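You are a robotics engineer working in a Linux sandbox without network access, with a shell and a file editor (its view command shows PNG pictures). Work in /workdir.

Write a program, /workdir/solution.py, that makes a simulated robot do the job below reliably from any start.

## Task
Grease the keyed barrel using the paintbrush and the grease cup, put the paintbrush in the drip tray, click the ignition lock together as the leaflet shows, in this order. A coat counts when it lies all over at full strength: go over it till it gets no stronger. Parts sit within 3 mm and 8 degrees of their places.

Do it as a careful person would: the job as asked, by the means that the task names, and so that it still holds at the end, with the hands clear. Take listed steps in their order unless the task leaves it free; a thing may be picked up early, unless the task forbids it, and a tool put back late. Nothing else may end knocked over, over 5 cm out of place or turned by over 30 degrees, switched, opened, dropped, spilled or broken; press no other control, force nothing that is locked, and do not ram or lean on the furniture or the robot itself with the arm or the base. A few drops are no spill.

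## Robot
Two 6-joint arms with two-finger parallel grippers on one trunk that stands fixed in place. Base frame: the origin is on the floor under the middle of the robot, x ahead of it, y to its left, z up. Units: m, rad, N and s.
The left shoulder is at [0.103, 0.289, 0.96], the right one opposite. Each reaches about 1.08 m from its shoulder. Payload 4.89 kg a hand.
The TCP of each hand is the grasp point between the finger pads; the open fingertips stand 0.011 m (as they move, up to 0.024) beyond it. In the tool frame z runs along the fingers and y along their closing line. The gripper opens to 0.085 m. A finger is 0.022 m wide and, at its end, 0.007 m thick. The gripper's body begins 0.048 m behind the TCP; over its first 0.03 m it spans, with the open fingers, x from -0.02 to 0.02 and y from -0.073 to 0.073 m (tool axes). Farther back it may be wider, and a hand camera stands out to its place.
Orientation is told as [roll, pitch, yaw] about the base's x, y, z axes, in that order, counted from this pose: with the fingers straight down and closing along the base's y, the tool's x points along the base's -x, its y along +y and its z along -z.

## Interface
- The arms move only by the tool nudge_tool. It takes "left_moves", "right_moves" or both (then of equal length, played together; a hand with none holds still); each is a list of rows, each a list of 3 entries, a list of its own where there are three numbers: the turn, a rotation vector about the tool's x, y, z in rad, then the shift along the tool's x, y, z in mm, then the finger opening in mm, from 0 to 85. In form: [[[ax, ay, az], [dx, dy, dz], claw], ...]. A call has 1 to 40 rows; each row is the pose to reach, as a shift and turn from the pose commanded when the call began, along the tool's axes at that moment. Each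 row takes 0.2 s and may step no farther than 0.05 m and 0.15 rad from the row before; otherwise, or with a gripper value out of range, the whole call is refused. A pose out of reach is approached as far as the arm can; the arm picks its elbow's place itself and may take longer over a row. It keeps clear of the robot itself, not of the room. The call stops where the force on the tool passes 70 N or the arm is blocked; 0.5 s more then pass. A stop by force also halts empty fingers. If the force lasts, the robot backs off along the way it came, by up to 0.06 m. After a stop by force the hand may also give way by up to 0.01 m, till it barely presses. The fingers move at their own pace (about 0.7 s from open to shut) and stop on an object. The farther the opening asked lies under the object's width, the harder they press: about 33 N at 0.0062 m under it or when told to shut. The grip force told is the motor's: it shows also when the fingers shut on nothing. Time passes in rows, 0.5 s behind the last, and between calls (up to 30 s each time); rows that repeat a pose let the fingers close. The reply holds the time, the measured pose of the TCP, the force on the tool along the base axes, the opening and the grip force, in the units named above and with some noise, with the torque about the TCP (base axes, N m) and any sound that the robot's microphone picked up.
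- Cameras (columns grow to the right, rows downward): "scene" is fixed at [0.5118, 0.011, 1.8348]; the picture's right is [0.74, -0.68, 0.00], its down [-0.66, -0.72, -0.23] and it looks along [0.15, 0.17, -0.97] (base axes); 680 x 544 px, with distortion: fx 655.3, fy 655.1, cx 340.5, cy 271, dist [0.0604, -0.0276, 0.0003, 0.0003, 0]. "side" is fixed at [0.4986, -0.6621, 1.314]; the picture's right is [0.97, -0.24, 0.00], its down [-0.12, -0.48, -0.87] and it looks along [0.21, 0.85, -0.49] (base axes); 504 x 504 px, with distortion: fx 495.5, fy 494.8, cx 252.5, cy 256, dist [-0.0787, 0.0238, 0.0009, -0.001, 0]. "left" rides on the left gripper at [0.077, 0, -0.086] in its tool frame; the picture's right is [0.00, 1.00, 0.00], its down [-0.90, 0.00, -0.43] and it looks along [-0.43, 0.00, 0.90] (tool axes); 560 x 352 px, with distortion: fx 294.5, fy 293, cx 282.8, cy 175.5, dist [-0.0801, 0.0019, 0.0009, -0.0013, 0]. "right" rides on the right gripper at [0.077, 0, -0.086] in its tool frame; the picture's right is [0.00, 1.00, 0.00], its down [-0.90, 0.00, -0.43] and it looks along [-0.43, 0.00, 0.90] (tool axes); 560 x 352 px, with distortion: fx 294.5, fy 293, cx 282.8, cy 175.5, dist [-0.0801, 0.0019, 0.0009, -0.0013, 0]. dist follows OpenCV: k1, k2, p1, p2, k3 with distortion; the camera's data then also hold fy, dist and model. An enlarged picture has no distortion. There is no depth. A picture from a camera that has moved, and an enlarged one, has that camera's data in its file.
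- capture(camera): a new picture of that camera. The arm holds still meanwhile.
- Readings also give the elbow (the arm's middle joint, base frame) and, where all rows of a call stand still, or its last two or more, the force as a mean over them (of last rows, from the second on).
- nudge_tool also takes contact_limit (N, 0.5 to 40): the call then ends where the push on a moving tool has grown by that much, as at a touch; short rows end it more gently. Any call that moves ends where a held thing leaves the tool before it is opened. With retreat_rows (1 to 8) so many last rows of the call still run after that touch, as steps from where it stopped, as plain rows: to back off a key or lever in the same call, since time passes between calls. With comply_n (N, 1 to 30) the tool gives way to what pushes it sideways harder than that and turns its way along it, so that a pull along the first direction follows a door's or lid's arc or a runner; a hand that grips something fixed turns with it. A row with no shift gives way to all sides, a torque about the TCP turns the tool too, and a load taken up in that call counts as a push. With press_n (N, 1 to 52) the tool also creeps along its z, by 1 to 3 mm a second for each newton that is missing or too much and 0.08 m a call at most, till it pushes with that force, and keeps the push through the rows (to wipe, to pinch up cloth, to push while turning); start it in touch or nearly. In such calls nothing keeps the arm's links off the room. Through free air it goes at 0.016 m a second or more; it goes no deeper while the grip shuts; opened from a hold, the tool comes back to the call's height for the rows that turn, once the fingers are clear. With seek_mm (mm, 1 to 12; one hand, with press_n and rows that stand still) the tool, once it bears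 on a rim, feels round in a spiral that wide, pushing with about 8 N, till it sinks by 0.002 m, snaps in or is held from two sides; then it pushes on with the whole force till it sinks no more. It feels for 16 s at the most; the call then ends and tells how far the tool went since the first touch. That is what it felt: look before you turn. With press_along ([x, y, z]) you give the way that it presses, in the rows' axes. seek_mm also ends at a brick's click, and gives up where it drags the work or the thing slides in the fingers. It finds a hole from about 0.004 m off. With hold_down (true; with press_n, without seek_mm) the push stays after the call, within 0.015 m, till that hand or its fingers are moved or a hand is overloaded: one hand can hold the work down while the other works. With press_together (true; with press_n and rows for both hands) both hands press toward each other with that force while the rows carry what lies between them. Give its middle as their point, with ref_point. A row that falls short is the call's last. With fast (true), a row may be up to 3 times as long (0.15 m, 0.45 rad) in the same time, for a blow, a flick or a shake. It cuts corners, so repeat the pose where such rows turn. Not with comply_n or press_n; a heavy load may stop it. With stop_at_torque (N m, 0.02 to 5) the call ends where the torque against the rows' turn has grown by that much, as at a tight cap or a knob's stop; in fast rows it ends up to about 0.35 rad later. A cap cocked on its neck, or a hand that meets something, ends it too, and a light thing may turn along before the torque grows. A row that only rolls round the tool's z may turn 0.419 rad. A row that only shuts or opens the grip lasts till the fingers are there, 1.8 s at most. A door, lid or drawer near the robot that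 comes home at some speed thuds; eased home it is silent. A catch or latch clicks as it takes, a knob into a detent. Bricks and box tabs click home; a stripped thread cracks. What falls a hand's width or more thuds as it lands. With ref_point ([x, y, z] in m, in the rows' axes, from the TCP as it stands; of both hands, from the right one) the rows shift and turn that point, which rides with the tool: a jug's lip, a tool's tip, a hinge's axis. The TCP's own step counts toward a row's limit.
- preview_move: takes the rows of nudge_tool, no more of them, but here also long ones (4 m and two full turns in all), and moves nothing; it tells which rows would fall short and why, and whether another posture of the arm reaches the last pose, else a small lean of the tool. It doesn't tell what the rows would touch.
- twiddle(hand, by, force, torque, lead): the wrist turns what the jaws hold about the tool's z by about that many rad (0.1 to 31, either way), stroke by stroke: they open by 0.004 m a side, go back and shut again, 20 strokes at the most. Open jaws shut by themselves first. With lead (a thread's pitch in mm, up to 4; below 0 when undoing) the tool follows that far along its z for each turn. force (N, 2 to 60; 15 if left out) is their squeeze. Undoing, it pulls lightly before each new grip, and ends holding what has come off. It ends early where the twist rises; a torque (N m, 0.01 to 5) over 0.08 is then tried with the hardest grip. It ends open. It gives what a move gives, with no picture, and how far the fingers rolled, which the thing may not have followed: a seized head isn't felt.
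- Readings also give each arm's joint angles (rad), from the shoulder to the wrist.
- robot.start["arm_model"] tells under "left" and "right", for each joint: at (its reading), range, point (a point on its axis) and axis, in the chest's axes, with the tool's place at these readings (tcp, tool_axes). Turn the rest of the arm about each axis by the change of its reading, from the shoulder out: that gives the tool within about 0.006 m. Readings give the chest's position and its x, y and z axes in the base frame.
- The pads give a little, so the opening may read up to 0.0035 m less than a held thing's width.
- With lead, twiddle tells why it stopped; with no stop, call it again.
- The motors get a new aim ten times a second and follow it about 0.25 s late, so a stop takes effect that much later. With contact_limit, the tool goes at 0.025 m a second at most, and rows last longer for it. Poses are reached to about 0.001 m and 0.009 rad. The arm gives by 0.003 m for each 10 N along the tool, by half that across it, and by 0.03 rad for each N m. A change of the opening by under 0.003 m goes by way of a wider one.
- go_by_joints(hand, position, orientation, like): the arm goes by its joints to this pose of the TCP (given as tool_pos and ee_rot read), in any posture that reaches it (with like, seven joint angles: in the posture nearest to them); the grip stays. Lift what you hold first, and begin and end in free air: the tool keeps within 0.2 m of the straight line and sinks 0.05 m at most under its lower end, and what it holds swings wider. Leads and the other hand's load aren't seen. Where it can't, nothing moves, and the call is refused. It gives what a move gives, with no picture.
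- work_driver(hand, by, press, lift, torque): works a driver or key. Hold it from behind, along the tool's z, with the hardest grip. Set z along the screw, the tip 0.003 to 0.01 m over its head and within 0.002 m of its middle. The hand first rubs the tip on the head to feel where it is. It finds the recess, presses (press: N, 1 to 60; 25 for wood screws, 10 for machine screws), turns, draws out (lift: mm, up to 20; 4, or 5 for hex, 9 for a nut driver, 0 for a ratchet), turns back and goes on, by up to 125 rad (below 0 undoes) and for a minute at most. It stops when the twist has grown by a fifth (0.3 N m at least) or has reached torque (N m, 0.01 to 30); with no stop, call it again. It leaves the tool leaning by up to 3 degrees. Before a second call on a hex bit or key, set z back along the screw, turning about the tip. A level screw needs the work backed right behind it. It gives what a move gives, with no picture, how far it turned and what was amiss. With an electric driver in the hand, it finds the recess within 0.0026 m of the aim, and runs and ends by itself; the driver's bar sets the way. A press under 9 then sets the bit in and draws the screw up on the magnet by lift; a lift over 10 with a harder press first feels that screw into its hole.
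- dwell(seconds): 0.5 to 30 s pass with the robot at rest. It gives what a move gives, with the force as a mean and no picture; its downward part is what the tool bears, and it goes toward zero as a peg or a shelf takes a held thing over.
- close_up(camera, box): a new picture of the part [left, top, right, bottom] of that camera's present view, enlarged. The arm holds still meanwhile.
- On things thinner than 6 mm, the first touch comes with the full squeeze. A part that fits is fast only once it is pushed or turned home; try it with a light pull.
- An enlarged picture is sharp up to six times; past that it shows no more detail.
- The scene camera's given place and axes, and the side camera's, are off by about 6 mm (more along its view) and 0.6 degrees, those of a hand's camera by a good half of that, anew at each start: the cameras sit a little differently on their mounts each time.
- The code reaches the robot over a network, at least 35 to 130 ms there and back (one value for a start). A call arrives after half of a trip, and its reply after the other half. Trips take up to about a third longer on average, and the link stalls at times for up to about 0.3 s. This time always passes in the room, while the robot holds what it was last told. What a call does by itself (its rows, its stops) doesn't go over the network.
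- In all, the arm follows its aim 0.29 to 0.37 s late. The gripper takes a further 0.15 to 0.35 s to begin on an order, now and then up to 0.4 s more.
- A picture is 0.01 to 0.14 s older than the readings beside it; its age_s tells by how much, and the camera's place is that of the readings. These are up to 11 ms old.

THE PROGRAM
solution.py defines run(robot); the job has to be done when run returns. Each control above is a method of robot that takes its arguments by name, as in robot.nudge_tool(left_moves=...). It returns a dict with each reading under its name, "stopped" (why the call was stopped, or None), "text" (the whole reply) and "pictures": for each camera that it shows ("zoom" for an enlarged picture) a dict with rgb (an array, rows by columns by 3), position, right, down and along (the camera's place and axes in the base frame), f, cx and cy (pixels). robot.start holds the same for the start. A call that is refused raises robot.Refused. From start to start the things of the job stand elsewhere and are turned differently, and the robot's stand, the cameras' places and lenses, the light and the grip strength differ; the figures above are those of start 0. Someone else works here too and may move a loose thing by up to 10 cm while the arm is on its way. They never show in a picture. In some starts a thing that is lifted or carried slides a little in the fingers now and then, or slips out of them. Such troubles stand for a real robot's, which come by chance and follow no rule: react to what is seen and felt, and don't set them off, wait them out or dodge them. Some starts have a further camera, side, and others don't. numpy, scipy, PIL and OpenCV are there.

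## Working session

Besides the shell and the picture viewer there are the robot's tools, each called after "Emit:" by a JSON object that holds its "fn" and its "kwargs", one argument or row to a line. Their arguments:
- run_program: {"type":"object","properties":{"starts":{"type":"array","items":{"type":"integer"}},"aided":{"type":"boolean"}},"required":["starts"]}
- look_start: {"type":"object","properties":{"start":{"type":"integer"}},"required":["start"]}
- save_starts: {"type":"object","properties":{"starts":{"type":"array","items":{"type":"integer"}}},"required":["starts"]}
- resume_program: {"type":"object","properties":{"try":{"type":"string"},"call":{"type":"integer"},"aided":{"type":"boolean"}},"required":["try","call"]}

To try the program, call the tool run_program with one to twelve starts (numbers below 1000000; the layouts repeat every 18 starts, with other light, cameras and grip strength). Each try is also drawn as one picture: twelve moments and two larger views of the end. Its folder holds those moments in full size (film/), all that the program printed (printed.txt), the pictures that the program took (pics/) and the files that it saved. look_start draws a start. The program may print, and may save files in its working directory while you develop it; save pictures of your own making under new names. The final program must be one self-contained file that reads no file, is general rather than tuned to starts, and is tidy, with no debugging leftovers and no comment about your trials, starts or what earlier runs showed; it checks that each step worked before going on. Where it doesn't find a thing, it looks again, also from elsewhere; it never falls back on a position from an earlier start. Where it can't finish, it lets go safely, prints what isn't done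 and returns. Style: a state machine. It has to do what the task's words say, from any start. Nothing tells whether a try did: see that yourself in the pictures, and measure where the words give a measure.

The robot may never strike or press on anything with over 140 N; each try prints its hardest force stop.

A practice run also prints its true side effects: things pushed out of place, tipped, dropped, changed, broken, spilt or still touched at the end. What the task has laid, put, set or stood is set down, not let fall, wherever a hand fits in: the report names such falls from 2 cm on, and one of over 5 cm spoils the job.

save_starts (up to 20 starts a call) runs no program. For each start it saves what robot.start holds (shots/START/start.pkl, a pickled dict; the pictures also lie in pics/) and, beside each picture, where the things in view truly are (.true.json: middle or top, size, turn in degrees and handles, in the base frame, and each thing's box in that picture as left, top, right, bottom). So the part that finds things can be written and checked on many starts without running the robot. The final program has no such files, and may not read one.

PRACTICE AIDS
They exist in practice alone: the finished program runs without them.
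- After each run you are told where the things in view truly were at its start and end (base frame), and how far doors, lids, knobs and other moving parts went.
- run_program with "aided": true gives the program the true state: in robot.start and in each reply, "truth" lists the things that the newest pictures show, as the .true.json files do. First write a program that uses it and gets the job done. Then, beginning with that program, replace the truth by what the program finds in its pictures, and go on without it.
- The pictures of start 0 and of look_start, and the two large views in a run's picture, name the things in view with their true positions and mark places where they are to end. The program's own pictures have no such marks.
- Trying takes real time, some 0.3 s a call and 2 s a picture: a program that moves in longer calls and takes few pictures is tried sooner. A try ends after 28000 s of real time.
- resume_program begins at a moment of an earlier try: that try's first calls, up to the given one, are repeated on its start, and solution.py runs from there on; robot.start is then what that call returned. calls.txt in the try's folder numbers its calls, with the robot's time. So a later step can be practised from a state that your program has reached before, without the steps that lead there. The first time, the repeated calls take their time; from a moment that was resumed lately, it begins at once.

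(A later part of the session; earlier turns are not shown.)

```bash
cd /workdir; cat src/10_arm.py src/30_models.py
```

```text
# ---------------------------------------------------------------- arms

FINGERS_DOWN = np.diag([-1.0, 1.0, -1.0])
ROLL_RANGE = 166 * DEG
REACH_SPARE = 9.0
WIDE = 85.0
GIVE = np.array([0.15, 0.15, 0.3])      # mm for each newton along the tool's axes


def tip_length(opening):
    """How far the fingertips stand beyond the TCP."""
    return np.interp(opening, [0, 15, 30, 50, 68, 85], [24.0, 24.1, 23.5, 20.9, 16.9, 10.9])


def hand_axes(yaw, lean=0.0, towards=0.0):
    """Fingers down at this yaw, then swung by lean so that they point towards a bearing."""
    return turn(level(towards - np.pi / 2) * lean) @ spin(yaw) @ FINGERS_DOWN


@dataclass
class Load:
    """What a hand holds, where it sits in the tool's frame, and how it is held."""
    thing: "Thing"
    seat: np.ndarray
    grip: "Grip"

    def __post_init__(self):
        self.first_axis = self.seat[:3, 2]

    @property
    def swung(self):
        return angle_between(self.first_axis, self.seat[:3, 2])


class Arm:
    """One arm: its readings, its reach and its moves."""

    def __init__(self, rig, side):
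        self.rig, self.side = rig, side
        model = rig.robot.start["arm_model"][side]
        joints = 1000 * np.array(model["point"])
        across = np.array(model["axis"][1])
        self.shoulder = joints[0] + 1000 * np.array(rig.readings["chest position"])
        self.offset = float((joints[6] - joints[0]) @ across)
        flat = joints - np.outer(joints @ across, across)
        self.span = norm(flat[3] - flat[1]) + norm(flat[4] - flat[3])
        wrist = joints[5] + across * ((joints[6] - joints[5]) @ across)
        self.wrist_link = abs(float((joints[6] - joints[5]) @ model["axis"][5]))
        self.hand_length = float((1000 * np.array(model["tcp"]) - wrist) @ model["tool_axes"][2])
        self.outward = np.sign(self.shoulder[1])
        self.rest = frame(self.shoulder + (340, 140 * self.outward, 60), hand_axes(20 * DEG * self.outward))
        self.aim, self.jaw, self.load = self.pose, min(WIDE, self.opening), None
        self.clicked = False

    def reading(self, name):
        return np.array(self.rig.readings[f"{self.side}_{name}"], float)

    @property
    def pose(self):
        axes = Rotation.from_euler("xyz", self.reading("ee_rot")).as_matrix() @ FINGERS_DOWN
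        return frame(1000 * self.reading("tool_pos"), axes)

    @property
    def opening(self):
        return 1000 * float(self.reading("gripper_width"))

    @property
    def carried(self):
        return self.pose @ self.load.seat

    def wrist(self, T):
        """For a hand pose: the middle of the wrist, the link that leads to it, and the bearing of the arm."""
        middle = T[:3, 3] - self.hand_length * T[:3, 2]
        out = middle - self.shoulder
        heading = bearing(out) - math.asin(max(-1.0, min(1.0, self.offset / norm(out[:2]))))
        return middle, unit(cross(T[:3, 2], level(heading + np.pi / 2))), heading

    def joints(self, T):
        """The middles of the three wrist joints."""
        middle, link, heading = self.wrist(T)
        second = middle - self.wrist_link * link
        return np.array([middle, second, second - self.offset * level(heading + np.pi / 2)])

    def spare(self, T):
        """How much reach is left at a hand pose."""
        stretch = norm(self.joints(T)[2] - self.shoulder)
        return min(self.span - stretch, stretch - 220)

    def roll(self, T):
        link = self.wrist(T)[1]
        return math.atan2(-T[:3, 1] @ link, -T[:3, 0] @ link)

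    def reaches(self, T):
        return self.spare(T) > REACH_SPARE and abs(self.roll(T)) < ROLL_RANGE

    def heading(self, point):
        return self.wrist(frame(point, FINGERS_DOWN))[2]

    def balls(self, T):
        """Middles and radii of balls that cover the hand, its load, the wrist and the forearm at a hand pose."""
        joints = self.joints(T)
        forearm = joints[2] + np.outer((90, 180), unit(self.shoulder + 300 * UP - joints[2]))
        middles = [carry(T, [(0, 0, -5), (0, 0, -65), (80, 0, -100), (0, 0, -150)]), joints, forearm]
        radii = [40, 72, 30, 48, 55, 55, 60, 60, 60]
        if self.load:
            middles.append(carry(T @ self.load.seat, np.outer(np.linspace(0, self.load.thing.shape.high[2], 6), UP)))
            radii += [10] * 6
        return np.vstack(middles), np.array(radii)

    def room(self, T, other):
        """About how far this arm, at a hand pose, stays from the other arm as that stands."""
        (own, own_radii), (others, other_radii) = self.balls(T), other.balls(other.aim)
        return float((np.linalg.norm(own[:, None] - others, axis=2) - own_radii[:, None] - other_radii).min())

    def split(self, T):
        """Position, lean vector and a yaw that is unwrapped as the wrist can take it."""
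        lean = swing(-UP, T[:3, 2])
        yaw, near = bearing(-(lean.T @ T[:3, 0])), self.wrist(T)[2] + self.roll(T)
        return np.r_[T[:3, 3], turn_vector(lean), near + wrap(yaw - near)]

    @staticmethod
    def join(v):
        return frame(v[:3], turn(v[3:6]) @ spin(v[6]) @ FINGERS_DOWN)

    def steps(self, way, step, swivel=0.14):
        """Poses, a step or a swivel apart, from the present aim through the poses of the way."""
        poses, last = [], self.split(self.aim)
        for goal in map(self.split, way):
            change = goal - last
            count = max(1, math.ceil(max(norm(change[:3]) / step, (norm(change[3:6]) + abs(change[6])) / swivel)))
            poses += [self.join(last + change * k / count) for k in range(1, count + 1)]
            last = goal
        return poses

    def drawn_in(self, T):
        """The pose drawn towards the shoulder as far as the reach needs."""
        for _ in range(30):
            if self.spare(T) > REACH_SPARE / 2:
                break
            T = shifted(T, -4 * level(bearing(T[:3, 3] - self.shoulder)))
        return T

    def send(self, poses, **options):
        """Runs the poses as the rows of one call, listens for a click, and tells why it was stopped, if it was."""
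        local = [inverse(self.aim) @ T for T in poses]
        rows = [[turn_vector(T).tolist(), T[:3, 3].tolist(), float(self.jaw)] for T in local]
        reply = self.rig.call("nudge_tool", **{self.side + "_moves": rows}, **options)
        self.aim = self.pose
        self.clicked |= bool(re.search(r"heard:.*(snap|click)", reply["text"]))
        self.rig.check_loads()
        return reply["stopped"]

    def play(self, poses, **options):
        """Runs through the poses. Tells whether a touch ended that; any other hitch is a Trouble."""
        for first in range(0, len(poses), 40):
            batch = poses[first:first + 40]
            stopped = self.send(batch, **options)
            error = difference(self.pose, batch[-1])
            if stopped and "contact_limit" in options:
                return True
            if stopped or norm(error[:3]) > 8:
                raise Trouble(f"the {self.side} arm did not arrive: {stopped or 'it fell short'}")
            if norm(error[:3]) < 3 and norm(error[3:]) < 0.03:
                self.aim = nudged(batch[-1], 0.25 * error)
        return False

    def move(self, *way, step=45.0, **options):
        return self.play(self.steps(way, step), **options)

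    def feel(self, goal, limit, step=2.0):
        """Creeps towards the goal; tells whether it touched something on the way."""
        return self.move(goal, step=step, contact_limit=limit)

    def press(self, way, force, rows=5, **options):
        self.send([self.aim] * rows, press_n=force, press_along=(way @ self.aim[:3, :3]).tolist(), **options)

    def ease(self):
        """Backs off till the hand barely presses."""
        for _ in range(3):
            force, axes = self.reading("ft_force"), self.aim[:3, :3]
            if norm(force) < 3:
                break
            self.send([shifted(self.aim, axes @ (GIVE * (force @ axes)))] * 3)

    def settle(self, goal):
        """Small corrections till the measured pose is near the goal."""
        for _ in range(2):
            error = difference(goal, self.pose)
            if norm(error[:3]) < 0.7:
                break
            self.move(nudged(self.aim, 0.7 * error))

    def set_jaw(self, opening):
        """Opens or shuts the fingers and waits till they are at rest."""
        self.jaw = opening
        self.play([self.aim])
        for _ in range(3):
            last = self.opening
            self.play([self.aim])
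            if abs(self.opening - last) < 0.6:
                break

# ---------------------------------------------------------------- the things of the job

def screws(x, y, z, middle=(0, 0)):
    return [Round(3.6, z, z, at=(middle[0] + a * x, middle[1] + b * y)) for a in (1, -1) for b in (1, -1)]


BENCH_HEIGHT = 740.0

# The fixtures, in the frame of the nest: its origin lies on the bench under the pocket.
SOCKET_AT = (-20.0, -88.7)
NEST = Shape([Block((-46.4, 46.5), (-52.5, 52.5), (0.6, 9.7), 2), Block((-27.2, 25.5), (-25.4, 25.4), (9.7, 18), 5)],
             [Round(16.9, 9.7, 18), Block((-27.2, 0), (-8, 8), (9.7, 18))],
             [Block((31, 40.3), (-31.5, 31.5), (10.3, 10.3))] + screws(39.5, 46, 10.4), pitch=2.0)
SOCKET = Shape([Block((-48, 8), (-116.2, -61.0), (0, 8), 2), Round(10.6, 8, 21, at=SOCKET_AT)],
               [Round(6.9, 8, 21, at=SOCKET_AT)], screws(21.5, 21.5, 8.3, SOCKET_AT))
BOARDS = Shape([Block((-80, 68), (70, 237), (0, 8), 2), Block((50, 300), (268, 430), (0, 8), 2),
                Block((-144.5, -105), (-150, 18), (0, 8), 2),
                Block((-137, -113), (-8.5, 0.5), (8, 28), 2), Block((-137, -113), (-134, -125), (8, 28), 2)],
               [Block((-132.5, -117.5), (-150, 15), (20.7, 50))],
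               screws(67.5, 77, 8.3, (-6, 154)) + screws(13.5, 77.5, 8.3, (-125, -66)), pitch=2.5)
FIXTURES = (NEST, SOCKET, BOARDS)
STATION = Shape(*([piece for shape in FIXTURES for piece in getattr(shape, kind)]
                  for kind in ("solids", "hollows", "marks")), pitch=3.0)

BRUSH_ON_REST = frame((-125, 42, 25), turn([90 * DEG, 0, 0]))

# What the hands keep clear of besides: the bench, the leaflet behind the work and the next station's kit.
TABLE = Shape([Block((-215, 400), (-900, 900), (-30, 0))], pitch=100)
BACKDROP = Shape([Block((0, 600), (-260, 250), (-100, 0))], pitch=100)
BACKDROP_AT = frame((165, 0, 0), turn([0, -58 * DEG, 0]))
NEXT_STATION = Shape([Block((75, 300), (295, 600), (0, 24)), Block((225, 400), (270, 600), (0, 85))], pitch=100)

# The loose things, each standing on the origin, turned as it is to end.
BASE = Shape([Round(16.2, 0.5, 24), Block((-27.3, -14), (-6.8, 6.8), (1.5, 11.6)),
              Block((-31, -27), (-4, 4), (4.5, 8.5))],
             [Round(11.5, 14, 23), Round(11.5, 23, 24, top=12.5)])
ROTOR = Shape([Round(9.8, 0, 1.9, top=11), Round(11, 1.9, 18)], [Round(6.5, 14, 17), Round(6.5, 17, 18, top=7.5)],
              [Round(11, 5, 5)])
RING = Shape([Round(14, 0, 8)], [Round(11.5, 0, 7.2), Round(11.5, 7.2, 8, top=12.3)])
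HOUSING = Shape([Round(19.6, 0, 16.8), Round(12.2, 16.8, 41.6), Block((-7, 7), (-32.3, 32.3), (11, 12.8), 3)],
                [Round(16.8, 0, 13), Round(7.1, 13, 40), Round(7.1, 40, 41.6, top=8.2),
                 Round(3.2, 11, 12.8, at=(0, 26)), Round(3.2, 11, 12.8, at=(0, -26))])
CAP = Shape([Round(15.1, 0, 11)], [Round(12.6, 0, 8), Round(8.1, 8, 9.8), Round(8.1, 9.8, 11, top=9.3)])
BARREL = Shape([Block((-1.6, 1.6), (-3.5, 3.5), (0, 2.5)), Round(5.6, 2.5, 3.8), Round(4.7, 3.8, 5), Round(6.5, 5, 29.6),
                Round(7.4, 29.6, 32.3), Round(7.1, 32.3, 33.7), Block((-4.5, 4.5), (-1, 1), (33.7, 37)),
                Block((-11.1, 11.1), (-2.9, 2.9), (37, 58.8), 5.5, axis=1)])
CUP = Shape([Round(42, 0, 52, top=44.3)], [Round(42, 38, 80, top=45.9)], [Round(43.3, 52, 52)], pitch=2.5)
TRAY = Shape([Block((-29, 29), (-149, 149), (2, 14), 10)], [Block((-26, 26), (-146, 146), (4, 40), 8)],
             [Block((-26, 26), (-146, 146), (14, 14), 8)], pitch=3.0)
BRUSH = Shape([Round(2.6, 0, 18, top=4.6), Round(3.9, 18, 48), Round(4.4, 48, 261, top=2.4)], pitch=2.0)


@lru_cache(maxsize=None)
def hand_shape(opening):
    """The gripper with its camera, in the tool's frame."""
    tip, solids = tip_length(opening), []
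    for side, (width, inner, outer, back, front) in itertools.product((1, -1), (
            (11, 0, 7, 37, 0), (7.5, 7, 14, 40, 6.5), (14, 1, 32, 56, 39), (14, 1, 42, 72, 56))):
        across = sorted(side * (opening / 2 + np.array([inner, outer])))
        solids.append(Block((-width, width), across, (tip - back, tip - front), 2, axis=1))
    solids += [Block((-20, 20), (-70, 70), (-95, -52), 12, axis=0), Round(38, -200, -100),
               Block((-55, -31), (-18, 18), (-122, -82)), Block((62, 98), (-16, 16), (-126, -82), 12, axis=1)]
    return Shape(solids, pitch=3.5)


UPRIGHT, LYING, INVERTED = 0.0, 90 * DEG, 180 * DEG


@dataclass(eq=False)
class Grip:
    """A way to hold a thing: across a width, between two heights, at one of some yaws unless it is round there."""
    width: float
    low: float
    high: float
    yaws: np.ndarray = None
    cost: float = 0.0
    roll: float = 0.08          # how far the thing may be turned about the line of the fingers
    play: float = 8.0           # how much wider than the width the fingers come and go

    @property
    def span(self):
        return self.width + self.play

    def yaws_on(self, pose):
        """The yaws to try on a thing at this pose; if any will do, among them those that have the fingers level."""
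        return ANY_YAW + bearing(pose[2, :3]) if self.yaws is None else self.yaws


@dataclass(eq=False)
class Thing:
    """A loose thing: how it looks and is held, and where it is believed to be."""
    name: str
    shape: Shape
    colour: tuple               # its tint against that of the bench
    spread: tuple
    period: float = 0.0         # the yaw after which it looks the same; 0 if it is round
    step: float = 20 * DEG      # how far apart the yaws are that a search tries
    usual: tuple = (UPRIGHT,)   # the tilts at which it mostly rests
    rare: tuple = ()
    sure: float = 0.55          # a close look that scores more than this leaves no doubt
    faintest: float = 0.1       # the least score that it has in the overview where it is
    warm_at: float = None       # a height at which it is redder than as far from its other end
    grips: tuple = ()
    seat: float = None          # the height of its foot in the finished lock
    mate: int = None            # which of the parts guides it there, if not the nest
    thumbs: float = None        # if it clicks home: the opening at which the fingertips can press on its top
    wobble: float = 0.25        # how far it may be tilted against a guess
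    clicked: bool = False
    pose: np.ndarray = None
    score: float = 0.0          # that of the sighting which gave the pose
    last_seen: np.ndarray = None    # its pose before it was lost

    @property
    def middle(self):
        return carry(self.pose, self.shape.middle)

    @property
    def points(self):
        return self.shape.skin

    @property
    def snaps(self):
        return self.thumbs is not None

    def lose(self):
        self.last_seen, self.pose = self.pose, None

    def attitudes(self, tilts, roll, slack):
        """The turns that it may have at these tilts: a roll apart about its axis, and with its ends a slack apart."""
        for tilt in tilts:
            count = max(1, round(2 * np.pi * self.shape.radius * math.sin(tilt) / slack))
            yaws = np.arange(0, max(self.period - DEG, DEG), self.step if count == 1 else roll)
            for heading, yaw in itertools.product(np.arange(count) * 2 * np.pi / count, yaws):
                yield turn(level(heading) * tilt) @ spin(heading + yaw)

    def variants(self, pose):
        """The turns that are near that of a pose, with either end first."""
        step, across = 6 / self.shape.radius, unit(cross(pose[:3, 2], UP))
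        pitches = step * np.arange(-int(0.45 / step), int(0.45 / step) + 1)
        yaws = np.arange(0, max(self.period - DEG, DEG), 30 * DEG)
        for pitch, slew, end, yaw in itertools.product(pitches, (-step, 0, step), (0, np.pi), yaws):
            yield turn(pitch * across + slew * UP) @ pose[:3, :3] @ turn([end, 0, 0]) @ spin(yaw)

    def placed(self, middle, attitude):
        return frame(middle - attitude @ self.shape.middle, attitude)

    def right_way_round(self, pose, views):
        """The pose, turned end for end if the thing's colours say so."""
        def warmth(height):
            found = []
            for view in views:
                facing = bearing(carry(inverse(pose), view.eye)) + np.linspace(-1, 1, 9)
                points = [self.shape.high[0] * level(angle) + (height + rise) * UP
                          for angle in facing for rise in (-1, 0, 1)]
                found.append(tint(view.colours(carry(pose, points))) @ (0, 1, -1))
            return np.mean(found)

        length = self.shape.high[2]
        if self.warm_at is not None and warmth(length - self.warm_at) > warmth(self.warm_at) + 0.03:
            return pose @ frame(length * UP, turn([np.pi, 0, 0]))
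        return pose


ANY_YAW = np.arange(0, 360, 15) * DEG
FACETS = np.arange(11.25, 360, 22.5) * DEG
KEY_FLATS = Grip(6.4, 38, 58, np.array([0, 180]) * DEG, roll=0.008)
KEY_EDGES = Grip(22.6, 42, 53, np.array([90, 270]) * DEG, cost=1.0)
BARREL_SIDES = Grip(13.6, 10, 28, cost=1.0, play=17.0)
HANDLE = Grip(8.0, 83, 110, roll=0.008)
HANDLE_MIDDLE = Grip(7.6, 110, 160, roll=0.008)


def lock_parts():
    """The parts in the order of the leaflet."""
    return [
        Thing("switch base", BASE, (-1.15, 0.1, 0.13), (0.5, 0.09, 0.12), 360 * DEG,
              rare=(LYING, INVERTED), grips=(Grip(32.4, 1, 24, FACETS),), seat=10),
        Thing("contact rotor", ROTOR, (0.2, 0.13, 0.06), (0.4, 0.06, 0.06), usual=(UPRIGHT, LYING),
              rare=(INVERTED,), sure=0.6, warm_at=3.5, grips=(Grip(22, 2, 18),), seat=24, mate=0),
        Thing("detent ring", RING, (-0.3, 0.3, -0.65), (0.5, 0.17, 0.45),
              rare=(LYING, INVERTED), sure=0.66, grips=(Grip(28, 0, 8),), seat=34, mate=1),
        Thing("ignition housing", HOUSING, (-0.3, 0.06, 0.12), (0.9, 0.05, 0.06), 180 * DEG, sure=0.52,
              rare=(LYING, INVERTED), grips=(Grip(24.4, 17, 41.5, FACETS), Grip(39.2, 0, 16.5, FACETS, cost=1.5)),
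              seat=29, mate=0, thumbs=14),
        Thing("face cap", CAP, (-0.1, 0.12, 0.06), (0.8, 0.06, 0.06),
              rare=(LYING, INVERTED), sure=0.62, grips=(Grip(30.2, 0, 11),), seat=63, mate=3, thumbs=18),
        Thing("keyed barrel", BARREL, (-0.85, 0.07, 0.1), (0.5, 0.08, 0.1), 180 * DEG,
              usual=(UPRIGHT, LYING), sure=0.45, grips=(KEY_FLATS, KEY_EDGES, BARREL_SIDES), seat=39, mate=3, thumbs=0)]


def grease_kit():
    """The cup, the tray and the brush."""
    return [
        Thing("grease cup", CUP, (-0.75, 0.22, -0.65), (0.6, 0.25, 0.5), faintest=0.4, wobble=0.002),
        Thing("drip tray", TRAY, (-0.05, 0.09, 0.1), (0.6, 0.06, 0.07), 180 * DEG, 3 * DEG, faintest=0.4, wobble=0.002),
        Thing("paintbrush", BRUSH, (-0.1, 0.33, -1.1), (0.5, 0.2, 0.7), usual=(LYING,), sure=0.6,
              faintest=0.25, warm_at=226, grips=(HANDLE,), wobble=0.015)]
```

```bash
cd /workdir; cat src/20_shapes.py src/40_vision.py src/45_rig.py; cat tools/dev.py tools/recs.py tmp/t57.py
```

```text
# ---------------------------------------------------------------- shapes

def line_samples(a, b, pitch):
    """Points and tangents along a straight edge."""
    a, b = np.asarray(a, float), np.asarray(b, float)
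    count = int(round(norm(b - a) / pitch))
    return np.hstack([a + np.outer(np.arange(count) + 0.5, b - a) / max(count, 1), np.tile(unit(b - a), (count, 1))])


def arc_samples(centre, radius, first, sweep, pitch):
    """Points and tangents along a level arc."""
    count = int(round(radius * sweep / pitch))
    angles = first + sweep * (np.arange(count) + 0.5) / max(count, 1)
    c, s = np.cos(angles), np.sin(angles)
    return np.c_[centre + radius * np.c_[c, s, 0 * c], -s, c, 0 * c]


@dataclass
class Round:
    """An upright cylinder, or a cone if it has another radius at its top."""
    radius: float
    low: float
    high: float
    top: float = None
    at: tuple = (0.0, 0.0)

    def radius_at(self, z):
        if self.top is None:
            return self.radius
        return self.radius + (self.top - self.radius) * np.clip((z - self.low) / (self.high - self.low), 0, 1)

    def bounds(self):
        r = max(self.radius, self.top or 0)
        return [self.at[0] - r, self.at[1] - r, self.low], [self.at[0] + r, self.at[1] + r, self.high]

    def distance(self, p):
        across = np.sqrt((p[0] - self.at[0]) ** 2 + (p[1] - self.at[1]) ** 2) - self.radius_at(p[2])
        return np.maximum(across, np.maximum(self.low - p[2], p[2] - self.high))

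    def edges(self, pitch):
        return np.vstack([arc_samples([*self.at, z], self.radius_at(z), 0, 2 * np.pi, pitch)
                          for z in {self.low, self.high}])

    def flanks(self, eye, pitch):
        """The two lines at which the wall turns away from the eye."""
        foot = np.array([*self.at, 0.0])
        half = np.arccos(self.radius / max(self.radius, norm((eye - foot)[:2])))
        ways = [level(bearing(eye - foot) + sign * half) for sign in (1, -1)]
        ends = [[foot + self.radius_at(z) * way + z * UP for z in (self.low, self.high)] for way in ways]
        return np.vstack([line_samples(a, b, pitch) for a, b in ends])


class Block:
    """A box between pairs of x, y and z; its corners are rounded about the given axis."""

    def __init__(self, x, y, z, rounded=0.5, axis=2):
        self.limits, self.rounded = np.transpose([x, y, z]).astype(float), rounded
        self.order = np.roll([0, 1, 2], 2 - axis)
        self.back = np.r_[np.argsort(self.order), np.argsort(self.order) + 3]
        (x0, y0, self.low), (x1, y1, self.high) = self.limits[:, self.order] + np.outer([1, -1], [rounded, rounded, 0])
        self.corners = np.array([(x1, y1, 0), (x0, y1, 0), (x0, y0, 0), (x1, y0, 0)])

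    def bounds(self):
        return self.limits

    def distance(self, p):
        low, high = self.limits.tolist()
        a, b, c = (np.maximum(low[k] - p[k], p[k] - high[k]) for k in self.order)
        corner = np.sqrt(np.maximum(a + self.rounded, 0) ** 2 + np.maximum(b + self.rounded, 0) ** 2)
        return np.maximum(np.where(corner > 0, corner - self.rounded, np.maximum(a, b)), c)

    def edges(self, pitch):
        samples = []
        for z, k in itertools.product({self.low, self.high}, range(4)):
            out, corner = self.rounded * level(k * np.pi / 2), self.corners[k] + z * UP
            samples += [line_samples(self.corners[k - 1] + z * UP + out, corner + out, pitch),
                        arc_samples(corner, self.rounded, k * np.pi / 2, np.pi / 2, pitch)]
        return np.vstack(samples)[:, self.back]

    def flanks(self, eye, pitch):
        """The two corners at which the wall turns away from the eye."""
        sight, samples = bearing(eye[self.order] - self.corners.mean(axis=0)), []
        for side in (sight + np.pi / 2, sight - np.pi / 2):
            foot = self.corners[int(side // (np.pi / 2)) % 4] + self.rounded * level(side)
            samples.append(line_samples(foot + self.low * UP, foot + self.high * UP, pitch))
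        return np.vstack(samples)[:, self.back]


class Shape:
    """A body made of solids less hollows, with marks drawn on it."""
    SIGHT = np.geomspace(1.0, 70.0, 22)[:, None, None]

    def __init__(self, solids, hollows=(), marks=(), pitch=1.3):
        self.solids, self.hollows, self.marks, self.pitch = solids, hollows, marks, pitch
        samples = np.vstack([piece.edges(pitch) for piece in (*solids, *hollows)])
        self.samples = np.vstack([samples[self.on_corner(samples)]] + [m.edges(pitch) for m in marks])
        corners = np.vstack([piece.bounds() for piece in solids])
        self.low, self.high = corners.min(axis=0), corners.max(axis=0)
        self.middle, self.radius = (self.low + self.high) / 2, norm(self.high - self.low) / 2

    @cached_property
    def body(self):
        """Points spread through the inside."""
        axes = (np.arange(a + 0.4, b, 1.5 * self.pitch) for a, b in zip(self.low, self.high))
        grid = np.stack(np.meshgrid(*axes), axis=-1).reshape(-1, 3)
        return grid[self.distance(grid) < 0]

    @cached_property
    def skin(self):
        """Points on the edges and along the walls."""
        walls = [piece.flanks(1e4 * level(angle), 4 * self.pitch)
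                 for piece in self.solids for angle in np.arange(4) * np.pi / 4]
        return np.vstack([self.samples] + walls)[:, :3]

    def distance(self, points):
        """About how far the points lie outside the body."""
        p = np.ascontiguousarray(np.moveaxis(points, -1, 0), np.float32)
        outside = reduce(np.minimum, (piece.distance(p) for piece in self.solids))
        return reduce(np.maximum, (-piece.distance(p) for piece in self.hollows), outside)

    def on_corner(self, samples):
        first = unit(np.cross(samples[:, 3:], np.where(abs(samples[:, 5:]) > 0.5, level(0), UP)))
        second = np.cross(samples[:, 3:], first)
        angles = (np.arange(16) + 0.5)[:, None, None] * np.pi / 8
        around = samples[:, :3] + 0.3 * (np.cos(angles) * first + np.sin(angles) * second)
        return ~np.isin(np.sum(self.distance(around) < 0, axis=0), (0, 8, 16))

    def hides(self, points, eye, flare=0.0):
        """Whether the lines of sight, which flare by this angle, run into the body."""
        return (self.distance(points + self.SIGHT * unit(eye - points)) - flare * self.SIGHT[..., 0]).min(axis=0) < -0.2

    def outline(self, eye):
        """Points and tangents of the edges that show from this place in the body's frame."""
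        samples = np.vstack([self.samples] + [piece.flanks(eye, self.pitch) for piece in self.solids])
        sight = unit(eye - samples[:, :3])
        broadside = np.abs(np.sum(sight * samples[:, 3:], axis=1)) < 0.95
        samples = samples[broadside & ~self.hides(samples[:, :3], eye)]
        return samples[:, :3], samples[:, 3:]


# ---------------------------------------------------------------- pictures

FINE = (2, 1.3, 0.8, 0.6, 0.6)      # how far a fit that starts close looks for edges, round by round
VIEW_ERROR = 0.6                    # by about this much a view is out of place against the others


def camera_pose(picture):
    return frame(1000 * np.array(picture["position"]),
                 np.transpose([picture["right"], picture["down"], picture["along"]]))


def sample(image, pixels):
    flat = np.asarray(pixels, np.float32).reshape(len(pixels), -1, 2)
    values = cv2.remap(image, flat, None, cv2.INTER_LINEAR, borderMode=cv2.BORDER_REPLICATE)
    return values.reshape(*pixels.shape[:-1], -1)


def tint(rgb):
    """Brightness, redness and blueness on a log scale."""
    tone = np.log(rgb + 8)
    return np.stack([tone.mean(axis=-1), tone[..., 0] - tone[..., 1], tone[..., 2] - tone[..., 1]], axis=-1)


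def in_sight(points, eye, screens):
    """Which points none of the screens, pairs of shape and pose, hides from the eye."""
    seen = np.ones(len(points), bool)
    for screen, place in screens:
        seen &= ~screen.hides(carry(inverse(place), points), carry(inverse(place), eye), 0.04)
    return seen


class View:
    """An undistorted picture and the pose of its camera."""

    def __init__(self, picture, pose, distance):
        self.pose, self.f, self.distance = pose, picture["f"], distance
        self.centre = np.array([picture["cx"], picture["cy"]])
        self.rgb = np.asarray(picture["rgb"], np.float32)
        self.size = np.array(self.rgb.shape[1::-1])
        self.tone = cv2.GaussianBlur(np.log(self.rgb + 25), (0, 0), 0.9)
        self.grains = {}

    @property
    def eye(self):
        return self.pose[:3, 3]

    def grain(self, shrink):
        """The direction of the edges, as a vector at twice its angle that saturates with contrast."""
        if shrink not in self.grains:
            tone = cv2.resize(self.tone, None, fx=shrink, fy=shrink, interpolation=cv2.INTER_AREA)
            gx, gy = (cv2.Sobel(tone, -1, dx, 1 - dx, scale=1 / 8) for dx in (1, 0))
            xx, yy, xy = (np.sum(a * b, axis=2) for a, b in ((gx, gx), (gy, gy), (gx, gy)))
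            grain = np.dstack([xx - yy, 2 * xy]) / (xx + yy + 0.04 ** 2)[..., None]
            self.grains[shrink] = cv2.GaussianBlur(grain, (0, 0), 0.8)
        return self.grains[shrink]

    def on_level(self, pixels, height):
        """Where the rays through these pixels meet a level plane."""
        flat = (np.asarray(pixels, float) - self.centre) / self.f
        rays = np.concatenate([flat, np.ones_like(flat[..., :1])], axis=-1) @ self.pose[:3, :3].T
        return self.eye + rays * (height - self.eye[2]) / rays[..., 2:]

    def project(self, points):
        local = carry(inverse(self.pose), points)
        return self.centre + self.f * local[..., :2] / np.maximum(local[..., 2:], 1.0)

    def shows(self, points, margin=3):
        pixels = self.project(points)
        return np.all((pixels > margin) & (pixels < self.size - margin), axis=-1)

    def sees(self, points, screens):
        return self.shows(points) & in_sight(points, self.eye, screens)

    def colours(self, points):
        return sample(self.rgb, self.project(points))

    def blue_spot(self, height, mask=1.0):
        """The middle of the bluest patch, taken to lie at this height; or None if nothing is blue."""
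        blueness = tint(cv2.GaussianBlur(self.rgb, (0, 0), 1)) @ (0, -1, 1) * mask
        pixels = np.argwhere(blueness > max(0.55, 0.65 * blueness.max()))[:, ::-1]
        return self.on_level(np.median(pixels, axis=0), height) if len(pixels) > 5 else None

    def edges(self, shape, pose, screens=()):
        """The shape's edge points in this picture, and the ways across the edges."""
        points, tangents = shape.outline(carry(inverse(pose), self.eye))
        points, tangents = carry(pose, points), tangents @ pose[:3, :3].T
        seen = self.sees(points, screens)
        return points[seen], unit(np.cross(tangents, points - self.eye))[seen]

    def strokes(self, shape, pose, screens=()):
        """The pixels of the shape's edges and the grain that is expected at them."""
        points, across = self.edges(shape, pose, screens)
        pixels = self.project(points)
        normal = unit(self.project(points + 0.1 * across) - pixels)
        return pixels, np.c_[2 * normal[:, 0] ** 2 - 1, 2 * normal.prod(axis=1)]

    def shrink_for(self, shape, coarse=1.0):
        return min(1.0, 2 * self.distance / self.f / shape.pitch / coarse)

    def support(self, shape, pose, screens=()):
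        """For each edge point, from -1 to 1, how well the picture bears it out."""
        pixels, expected = self.strokes(shape, pose, screens)
        if len(pixels) < 10:
            return np.zeros(10)
        shrink = self.shrink_for(shape)
        return np.sum(sample(self.grain(shrink), (pixels + 0.5) * shrink - 0.5) * expected, axis=1)

    def search(self, shape, pose, radius, coarse=1.0, likeness=None, screens=()):
        """The pose slid level, by up to the radius, to where it suits the picture best; and its score.

        The score tells how well the edges agree and, given a map of that, how like the colour is.
        """
        pixels, expected = self.strokes(shape, pose, screens)
        if len(pixels) < 10:
            return pose, 0.0
        shrink, middle = self.shrink_for(shape, coarse), carry(pose, shape.middle)
        room = int(radius * shrink * self.f / norm(middle - self.eye))

        def overlap(image, scale, places, values):
            cells = np.round((places + 0.5) * shrink - 0.5).astype(int)
            low, size = cells.min(axis=0), np.ptp(cells, axis=0) + 1
            template = np.zeros((size[1], size[0], *image.shape[2:]), np.float32)
            np.add.at(template, tuple((cells - low).T[::-1]), values)
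            window = cv2.warpAffine(image, np.c_[scale * np.eye(2), room - low], tuple(map(int, size + 2 * room)))
            return cv2.matchTemplate(window, template, cv2.TM_CCORR) / len(places)

        scores = overlap(self.grain(shrink), 1.0, pixels, expected)
        if likeness is not None:
            scores *= overlap(likeness, shrink, self.project(carry(pose, shape.body)), 1.0)
        _, best, _, cell = cv2.minMaxLoc(scores)
        moved = self.on_level(self.project(middle) + (np.array(cell) - room) / shrink, middle[2])
        return shifted(pose, moved - middle), best

    def match(self, shape, pose, reach, screens=()):
        """For each edge point: the way across, how far off a picture edge lies, and its weight."""
        points, across = self.edges(shape, pose, screens)
        if len(points) == 0:
            return points, across, np.zeros(0), np.zeros(0)
        pixel = norm(points[0] - self.eye) / self.f
        step = max(0.5 * pixel, reach / 24)
        offsets = step * np.arange(-int(reach / step) - 2, int(reach / step) + 3)
        lines = points[:, None] + offsets[:, None] * across[:, None]
        along = unit(np.cross(across, points - self.eye))[:, None] * max(pixel, 0.3)
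        tone = sum(sample(self.tone, self.project(lines + k * along)) for k in (-1, 0, 1)) / 3
        slope = np.linalg.norm(tone[:, 2:] - tone[:, :-2], axis=2) * max(pixel, step) / (2 * step)
        left, middle, right = slope[:, :-2], slope[:, 1:-1], slope[:, 2:]
        strength = np.where((middle >= left) & (middle > right), middle / (middle + 0.06), 0)
        best = np.argmax(strength * np.exp(-1.5 * (offsets[2:-2] / reach) ** 2), axis=1)
        a, b, c, weight = (v[np.arange(len(best)), best] for v in (left, middle, right, strength))
        found = offsets[2:-2][best] + 0.5 * step * (c - a) / np.maximum(2 * b - a - c, 1e-6)
        return points, across, np.where(weight > 0, found, 0), weight ** 2


def overhead(views, low, high, height, scale):
    """One view straight down, between two corners of a level, from views that share their eye."""
    eye = views[0].eye
    xs, ys = np.arange(low[0], high[0], 1 / scale), np.arange(high[1], low[1], -1 / scale)
    ground = np.dstack([*np.meshgrid(xs, ys), np.full((len(ys), len(xs)), height)])
< truncated lines 299-401 >
...old) for view in views]
    seen = [fit(NEST, view.search(NEST, guess, 20)[0], [view], stiffness(5, 0.005, 0.03)) for view in views]
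    prior = np.diag(np.r_[np.diag(stiffness(3.5, 0.006, 0.006)), np.diag(stiffness(20, 0.0003, 0.1))])
    mount, nest = told, guess
    for reach in (2.0, 2.0, 1.3, 1.0, 0.8, 0.6, 0.6):
        found = []
        for view, hand, pose in zip(views, hands, seen):
            points, across, offsets, weights = view.match(NEST, pose, reach)
            expected = carry(view.pose @ inverse(hand @ mount) @ nest @ inverse(pose), points)
            of_mount = np.hstack([across @ hand[:3, :3], np.cross(points - view.eye, across) @ hand[:3, :3]])
            of_nest = np.hstack([across, np.cross(points - pose[:3, 3], across)])
            offsets = offsets + np.sum((points - expected) * across, axis=1)
            found.append((np.hstack([-of_mount, of_nest]), offsets, weights))
        jacobian, offsets, weights = (np.concatenate(column) for column in zip(*found))
        step = solve(jacobian, offsets, weights, 0.35 * reach, prior,
                     np.r_[difference(told, mount), difference(guess, nest)])
        mount, nest = nudged(mount, step[:6]), nudged(nest, step[6:])
        if reach < 2:
            seen = [view.pose @ inverse(hand @ mount) @ nest for view, hand in zip(views, hands)]
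    return mount, nest, agreement(offsets - jacobian @ step, weights, reach)


class Camera:
    """A fixed camera or a hand's camera, used through enlarged pictures."""

    def __init__(self, rig, name, arm=None):
        self.rig, self.name, self.arm = rig, name, arm
        self.lens = rig.robot.start["pictures"][name]
        self.mount = inverse(self.carrier) @ camera_pose(self.lens)
        self.bench_tint = None

    @property
    def carrier(self):
        return self.arm.pose if self.arm else np.eye(4)

    def hand_pose(self, point, distance, axes):
        """The hand pose with these axes that has the point straight ahead of the camera."""
        return frame(point - axes @ carry(self.mount, [0, 0, distance]), axes)

    def faces(self, point):
        """Whether the point is close in front of the camera."""
        local = carry(inverse(self.carrier @ self.mount), point)
        return norm(local) < 450 and angle_between(local, UP) < 36 * DEG

    def look(self, point, half):
        """A view of what lies within half of the point."""
        local = carry(inverse(self.carrier @ self.mount), point)
        flat = local[:2] / max(local[2], 1.0)
        k1, k2 = self.lens.get("dist", (0, 0))[:2]
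        r2 = min(flat @ flat, 1.2)
        middle = [self.lens["cx"], self.lens["cy"]] + self.lens["f"] * flat * (1 + k1 * r2 + k2 * r2 ** 2)
        size = np.array(self.lens["rgb"].shape[1::-1])
        extent = np.clip(half * self.lens["f"] / max(local[2], 1.0) / size[1], 1 / 12, 1 / 2) * size
        middle = np.clip(middle, extent, size - extent)
        box = [int(round(v)) for v in np.r_[middle - extent, middle + extent]]
        picture = self.rig.call("close_up", camera=self.name, box=box)["pictures"]["zoom"]
        return View(picture, self.carrier @ self.mount, norm(local))


class Rig:
    """The robot with its newest readings, its arms and its cameras."""

    def __init__(self, robot):
        self.robot, self.readings = robot, dict(robot.start)
        self.left, self.right = Arm(self, "left"), Arm(self, "right")
        self.arms = (self.left, self.right)
        for arm in self.arms:
            arm.camera = Camera(self, arm.side, arm)
        self.scene = Camera(self, "scene")

    def other(self, arm):
        return self.left if arm is self.right else self.right

    def holder_of(self, thing):
        return next((arm for arm in self.arms if arm.load and arm.load.thing is thing), None)

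    def call(self, name, **arguments):
        try:
            reply = getattr(self.robot, name)(**arguments)
        except self.robot.Refused as refusal:
            raise Trouble(f"{name} was refused: {refusal}") from refusal
        self.readings.update(reply)
        return reply

    def check_loads(self):
        for arm in self.arms:
            if arm.load and arm.opening < 0.5 * arm.load.grip.width:
                thing = arm.load.thing
                fall = carry(arm.carried, thing.shape.middle)[2] - BENCH_HEIGHT - 20
                thing.last_seen, arm.load = shifted(arm.carried, -fall * UP), None
                raise Trouble(f"the {thing.name} slipped out of the {arm.side} hand")



# ======== dev layer
import re,time as _t,traceback,pickle,builtins
np.set_printoptions(precision=1,suppress=True,linewidth=200)
class D: truth={}; handled={}; rec=[]; job=None; n=0; t0=_t.process_time(); f=open('log.txt','w'); brief=[]
def now(): return f"{D.job.rig.readings['time']:6.1f} #{D.n:<4d}" if D.job else ''
def log(*a): builtins.print(now(),*a,file=D.f,flush=True)
def print(*a):
    log(*a); t=' '.join(map(str,a))
    if t.startswith('trouble'):
        if not isinstance(a[1],Trouble): log(traceback.format_exc()); t='EXC '+repr(a[1])
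        D.brief.append(now()+t[:90])
    elif 'done' in t: D.brief.append(now()+t)
_call=Rig.call
def call(s,name,**kw):
    if s.readings['time']>globals().get('LIMIT',2300): raise KeyboardInterrupt
    r=_call(s,name,**kw); D.n+=1
    for t in r.get('truth') or []:
        o=D.truth.get(t['name']); D.truth[t['name']]=t; k=lambda t:1000*np.array(t.get('centre') or t['top'])
        if o and norm((k(o)-k(t))[:2])>3 and not any(a.load and a.load.thing.name==t['name'] for a in s.arms) and D.n-D.handled.get(t['name'],-99)>8: log('    MOVED',t['name'],k(o),k(t),o.get('yaw'),t.get('yaw'),t.get('tilt'))
    D.handled.update({a.load.thing.name:D.n for a in s.arms if a.load})
    extra=[l for l in r['text'].split('\n') if l and not re.match(r'(left_|right_|chest|time|truth|picture|left joints|right joints)',l)]
    if name!='close_up' and (r['stopped'] or extra): log('    ~',[e[:110] for e in extra])
    return r
Rig.call=call
def rel(p): return p-D.job.bench.nest[:3,3]
def pd(T): return f"{rel(T[:3,3])} t{tilt_of(T)/DEG:.0f} y{bearing(T[:3,0])/DEG:.0f}"
def err(th,T):
    t=D.truth.get(th.name)
    if not t or 'centre' not in t: return ''
    return f"| err{carry(T,th.shape.middle)-1000*np.array(t['centre'])} Tt{t.get('tilt')} Ty{t.get('yaw')}"
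def snap(tag,views,items,**more):
    D.rec.append(dict(n=D.n,tag=tag,pose=items[0][1],truth=dict(D.truth),nest=D.job.bench.nest,arms=[(a.pose,a.opening) for a in D.job.rig.arms],known={t.name:t.pose for t in D.job.bench.things},**more,
        views=[dict(jpg=cv2.imencode('.jpg',v.rgb.astype(np.uint8),[1,95])[1],pose=v.pose,f=v.f,cx=v.centre[0],cy=v.centre[1],distance=v.distance) for v in views]))
    ims=[]
    for v in views:
        im=cv2.resize(v.rgb.astype(np.uint8),None,fx=1.25,fy=1.25,interpolation=cv2.INTER_CUBIC)
        for (sh,T,sc),col in zip(items,((255,0,0),(0,255,0),(0,255,255))):
            for u in (v.project(v.edges(sh,T,sc)[0])+.5)*1.25-.5: cv2.circle(im,(int(u[0]*8),int(u[1]*8)),7,col,-1,cv2.LINE_AA,3)
        ims.append(cv2.resize(im,(700,438)))
    cv2.imwrite(f'v{D.n:04d}_{tag}.jpg',np.hstack(ims)[...,::-1],[1,80])
def hook(cls,name,after=None,before=None):
    f=getattr(cls,name); static=isinstance(cls.__dict__[name],staticmethod)
    def g(*a,**k):
        if before: before(*a,**k)
        r=f(*a,**k)
        if after: after(r,*a,**k)
        return r
    setattr(cls,name,staticmethod(g) if static else g)
_S=Sighting.__init__
def S(s,shape,pose,views,screens,doubt=0.0): _S(s,shape,pose,views,screens,doubt); s.a=(shape,views,screens)
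Sighting.__init__=S
_polish=polish
def polish(*a): D.seen=_polish(*a); D.seens=(getattr(D,'seens',[])+[D.seen])[-2:]; return D.seen
def a_inspect(r,s,th,g): log('  inspect',th.name,pd(r.pose),f's{r.score:.2f} raw{D.seen.score:.2f} guess{rel(carry(g,th.shape.middle))}',err(th,r.pose)); snap('ins_'+th.name[-4:].strip(),r.a[1],[(th.shape,r.pose,r.a[2])],guess=g)
hook(Eyes,'inspect',a_inspect)
_refine=Eyes.refine
def refine(s,th,views,*a,**k):
    p=th.pose
    try: _refine(s,th,views,*a,**k)
    finally:
        b=D.seen; d=difference(b.pose,p)
        log('  refine',th.name,pd(b.pose),f's{b.score:.2f} d{d[:3]}{d[3:]/DEG}',err(th,b.pose)); snap('ref_'+th.name[-4:].strip(),views,[(th.shape,b.pose,b.a[2])],guess=p)
Eyes.refine=refine
_weigh=Eyes.weigh_up
def weigh(s,arm,views,*a,**k):
    p=arm.load.seat; th=arm.load.thing; g=arm.carried
    if not views: log('  weigh: no views'); return False
    try: return _weigh(s,arm,views,*a,**k)
    finally:
        b=min(D.seens,key=lambda x:np.abs(x.pose-arm.carried).sum()); d=difference(inverse(arm.pose)@b.pose,p)
        log('  weigh',th.name,pd(b.pose),f's{b.score:.2f} v{len(views)} tool d{d[:3]}{d[3:]/DEG}',err(th,b.pose)); snap('wei_'+th.name[-4:].strip(),views,[(th.shape,b.pose,b.a[2])],guess=g,side=arm.side)
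Eyes.weigh_up=weigh
hook(Eyes,'calibrate',lambda r,s,arm:log('  cal',arm.side,r[:3,3],f'{bearing(r[:3,0])/DEG:.2f}',(r[:3,3]-1000*np.array(D.truth['paintbrush']['centre'])-[124.95,76.9,-25]) if 'paintbrush' in D.truth else ''))
def b_grip(s,th,p):
    h=inverse(th.pose)@p.grasp; log('  grip',th.name,p.arm.side,f'c{p.cost:.1f} w{p.grip.width} a{angle_between(h[:3,2],-UP)/DEG:.0f} z{carry(h,[0,0,tip_length(p.grip.width)])[2]:.0f} lean{angle_between(p.grasp[:3,2],-UP)/DEG:.0f} goal',pd(p.goal))
hook(Hands,'grip',lambda r,s,th,p:log(f'  gripped w={p.arm.opening:.1f} f={float(p.arm.reading("gripper_force")):.0f}'),b_grip)
def foot(arm): return f"{pd(arm.carried) if arm.load else rel(arm.pose[:3,3])} F{arm.reading('ft_force')}"
hook(Arm,'feel',lambda r,arm,goal,*a,**k:log('   feel',arm.side,'touched' if r else 'free',foot(arm),'left',goal[:3,3]-arm.pose[:3,3]) if r or arm.load else None)
hook(Arm,'press',lambda r,arm,way,f,*a,**k:log('   press',f,k,foot(arm)))
hook(Hands,'line_up',lambda r,s,arm,goal,lift:log('   lined up',pd(arm.carried),'goal',pd(goal)))
_search=View.search
def search(s,shape,pose,radius,*a,**k):
    r=_search(s,shape,pose,radius,*a,**k)
    if radius==3 and 'likeness' in k: D.scores.append(round(r[1],2))
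    return r
View.search=search
D.scores=[]
def a_survey(r,s):
    if D.scores: log('  scores',D.scores)
    D.scores=[]
hook(Eyes,'survey',a_survey)
def a_over(v,s):
    cv2.imwrite(f'v{D.n:04d}_over.jpg',v.rgb.astype(np.uint8)[...,::-1],[1,92]); D.rec.append(dict(n=D.n,tag='over',truth=dict(D.truth),nest=s.bench.nest,known={t.name:t.pose for t in s.bench.things},views=[dict(jpg=cv2.imencode('.jpg',v.rgb.astype(np.uint8),[1,95])[1],pose=v.pose,f=v.f,cx=v.centre[0],cy=v.centre[1],distance=v.distance)]))
hook(Eyes,'overview',a_over)
_look=Camera.look
def look(s,*a): D.view=_look(s,*a); return D.view
Camera.look=look
def a_strength(r,s,side): log('  strength',side,np.round(100*r).astype(int).T.tolist()); snap(f'coat{side}',[D.view],[(Shape([Block((6.6,6.7),(-2.8,2.8),(7.6,26.2),0.01,axis=0)]),s.holder.carried@frame(R=spin(side*np.pi/2+WAFERS)),())],barrel=s.holder.carried)
hook(Painter,'strength',a_strength)
hook(Arm,'ease',lambda r,arm:log('   eased',foot(arm)))
hook(Hands,'withdraw',None,lambda s,arm,w:log('   let go',arm.side,f'w={arm.opening:.1f}'))
hook(Painter,'choose_spot',lambda r,s:log('  spot',rel(s.spot)))
hook(Pilot,'make_way',None,lambda s,arm:log('   make way',arm.side) if arm.load else None)
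def run(robot):
    D.truth={t['name']:t for t in robot.start.get('truth') or []}
    job=D.job=Job(robot); job.MOST_TROUBLES=globals().get('TROUBLES',12)
    try:
        if 'setup' in globals(): setup(job)
        job.run()
    except KeyboardInterrupt: D.brief.append('TIME LIMIT')
    except Exception: log(traceback.format_exc()); D.brief.append('CRASH')
    pickle.dump(D.rec,open('rec.pkl','wb'))
    builtins.print('\n'.join(D.brief),f'cpu {_t.process_time()-D.t0:.0f}s calls {D.n}')
import sys,pickle,glob,time,types
for _f in sorted(glob.glob('/workdir/src/*.py')): exec(compile(open(_f).read(),_f,'exec'))
np.set_printoptions(precision=1,suppress=True,linewidth=200)
def views(r): return [View(dict(rgb=cv2.imdecode(v['jpg'],1),f=v['f'],cx=v['cx'],cy=v['cy']),v['pose'],v['distance']) for v in r['views']]
def recs(tags,runs='r2[6-9]',only=None):
    for f in sorted(glob.glob(f'/workdir/data/{runs}/rec*.pkl')):
        name=f.split('/')[-2]+'/'+f.split('rec')[-1][:-4]
        if only and name not in only: continue
        for r in pickle.load(open(f,'rb')):
            if any(r['tag'].startswith(t) for t in tags): yield name,r
def world(r):
    b=Bench(); b.nest=r['nest']
    for t in b.things: t.pose=r['known'][t.name]
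    for p in b.parts:
        if b.seated(p): b.fitted.append(p)
        else: break
    arms=[types.SimpleNamespace(pose=p,opening=o,load=None) for p,o in r.get('arms',[])]
    th=next((t for t in b.things if t.name[-4:].strip()==r['tag'][4:]),None)
    return b,Eyes(types.SimpleNamespace(arms=arms),b,None),th
def terr(r,th,T):
    t=r['truth'].get(th.name)
    return carry(T,th.shape.middle)-1000*np.array(t['centre']) if t and 'centre' in t else np.full(3,np.nan)
def draw(vs,items,path):
    ims=[]
    for v in vs:
        im=cv2.resize(v.rgb.astype(np.uint8),None,fx=1.25,fy=1.25,interpolation=cv2.INTER_CUBIC)
        for (sh,T,sc),col in zip(items,((255,0,0),(0,255,0),(0,255,255))):
            for u in (v.project(v.edges(sh,T,sc)[0])+.5)*1.25-.5: cv2.circle(im,(int(u[0]*8),int(u[1]*8)),7,col,-1,cv2.LINE_AA,3)
        ims.append(cv2.resize(im,(700,438)))
    im=np.hstack(ims)[...,::-1]
    if path: cv2.imwrite(path,im)
    return im
exec(open('/workdir/tools/recs.py').read())
class Rb:
    def __init__(s,st): s.start=st
d=pickle.load(open('data/d2.pkl','rb')); rig=Rig(Rb(d['start']))
r=[r for n,r in recs(['over'],runs='r28',only=['r28/20']) if r['n']==257][0]
r['tag']='xxxxring'; b,E,th=world(r); P=Planner(rig,b)
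print(th.name,th.pose,b.nest[:3,3],[ (t.name,(t.middle-b.nest[:3,3]).round()) for t in b.things])
obs=b.obstacles(th); names=['table','nest','socket','boards','backdrop','next']+[t.name for t in b.loose(th)]
from collections import Counter
C=Counter(); rows=[]
for st in stances(th.grips,LEANS):
    for arm,yaw in itertools.product(rig.arms,st.grip.yaws_on(th.pose)):
        hand=th.pose@frame(R=spin(yaw))@st.pose
        if -hand[2,2]<math.cos(MOST_LEAN): C['lean']+=1; continue
        hover=shifted(hand,HOVER*way_out(hand)); spare=min(arm.spare(hand),arm.spare(hover))
        if spare<REACH_SPARE: C['reach'+arm.side]+=1; continue
        if abs(arm.roll(hand))>ROLL_RANGE-10*DEG: C['roll']+=1; continue
        g=gaps(arm_points(arm,hand,hand_points(st.grip)),obs)
        rows.append((g.min(),names[g.argmin()],arm.side,round(st.lean/DEG),round(st.cost,1),round(yaw/DEG),round(angle_between(hand[:3,2],-UP)/DEG),round(spare),g[:6].round(1)))
        C[names[g.argmin()] if g.min()<.8 else 'ok']+=1
print(C)
for x in sorted(rows,key=lambda x:-x[0])[:15]: print(x)
for P.slack in (0,1,2):
    t0=time.time(); p=P.to_seat(th); print(P.slack,p and (p.arm.side,p.cost),time.time()-t0)
```

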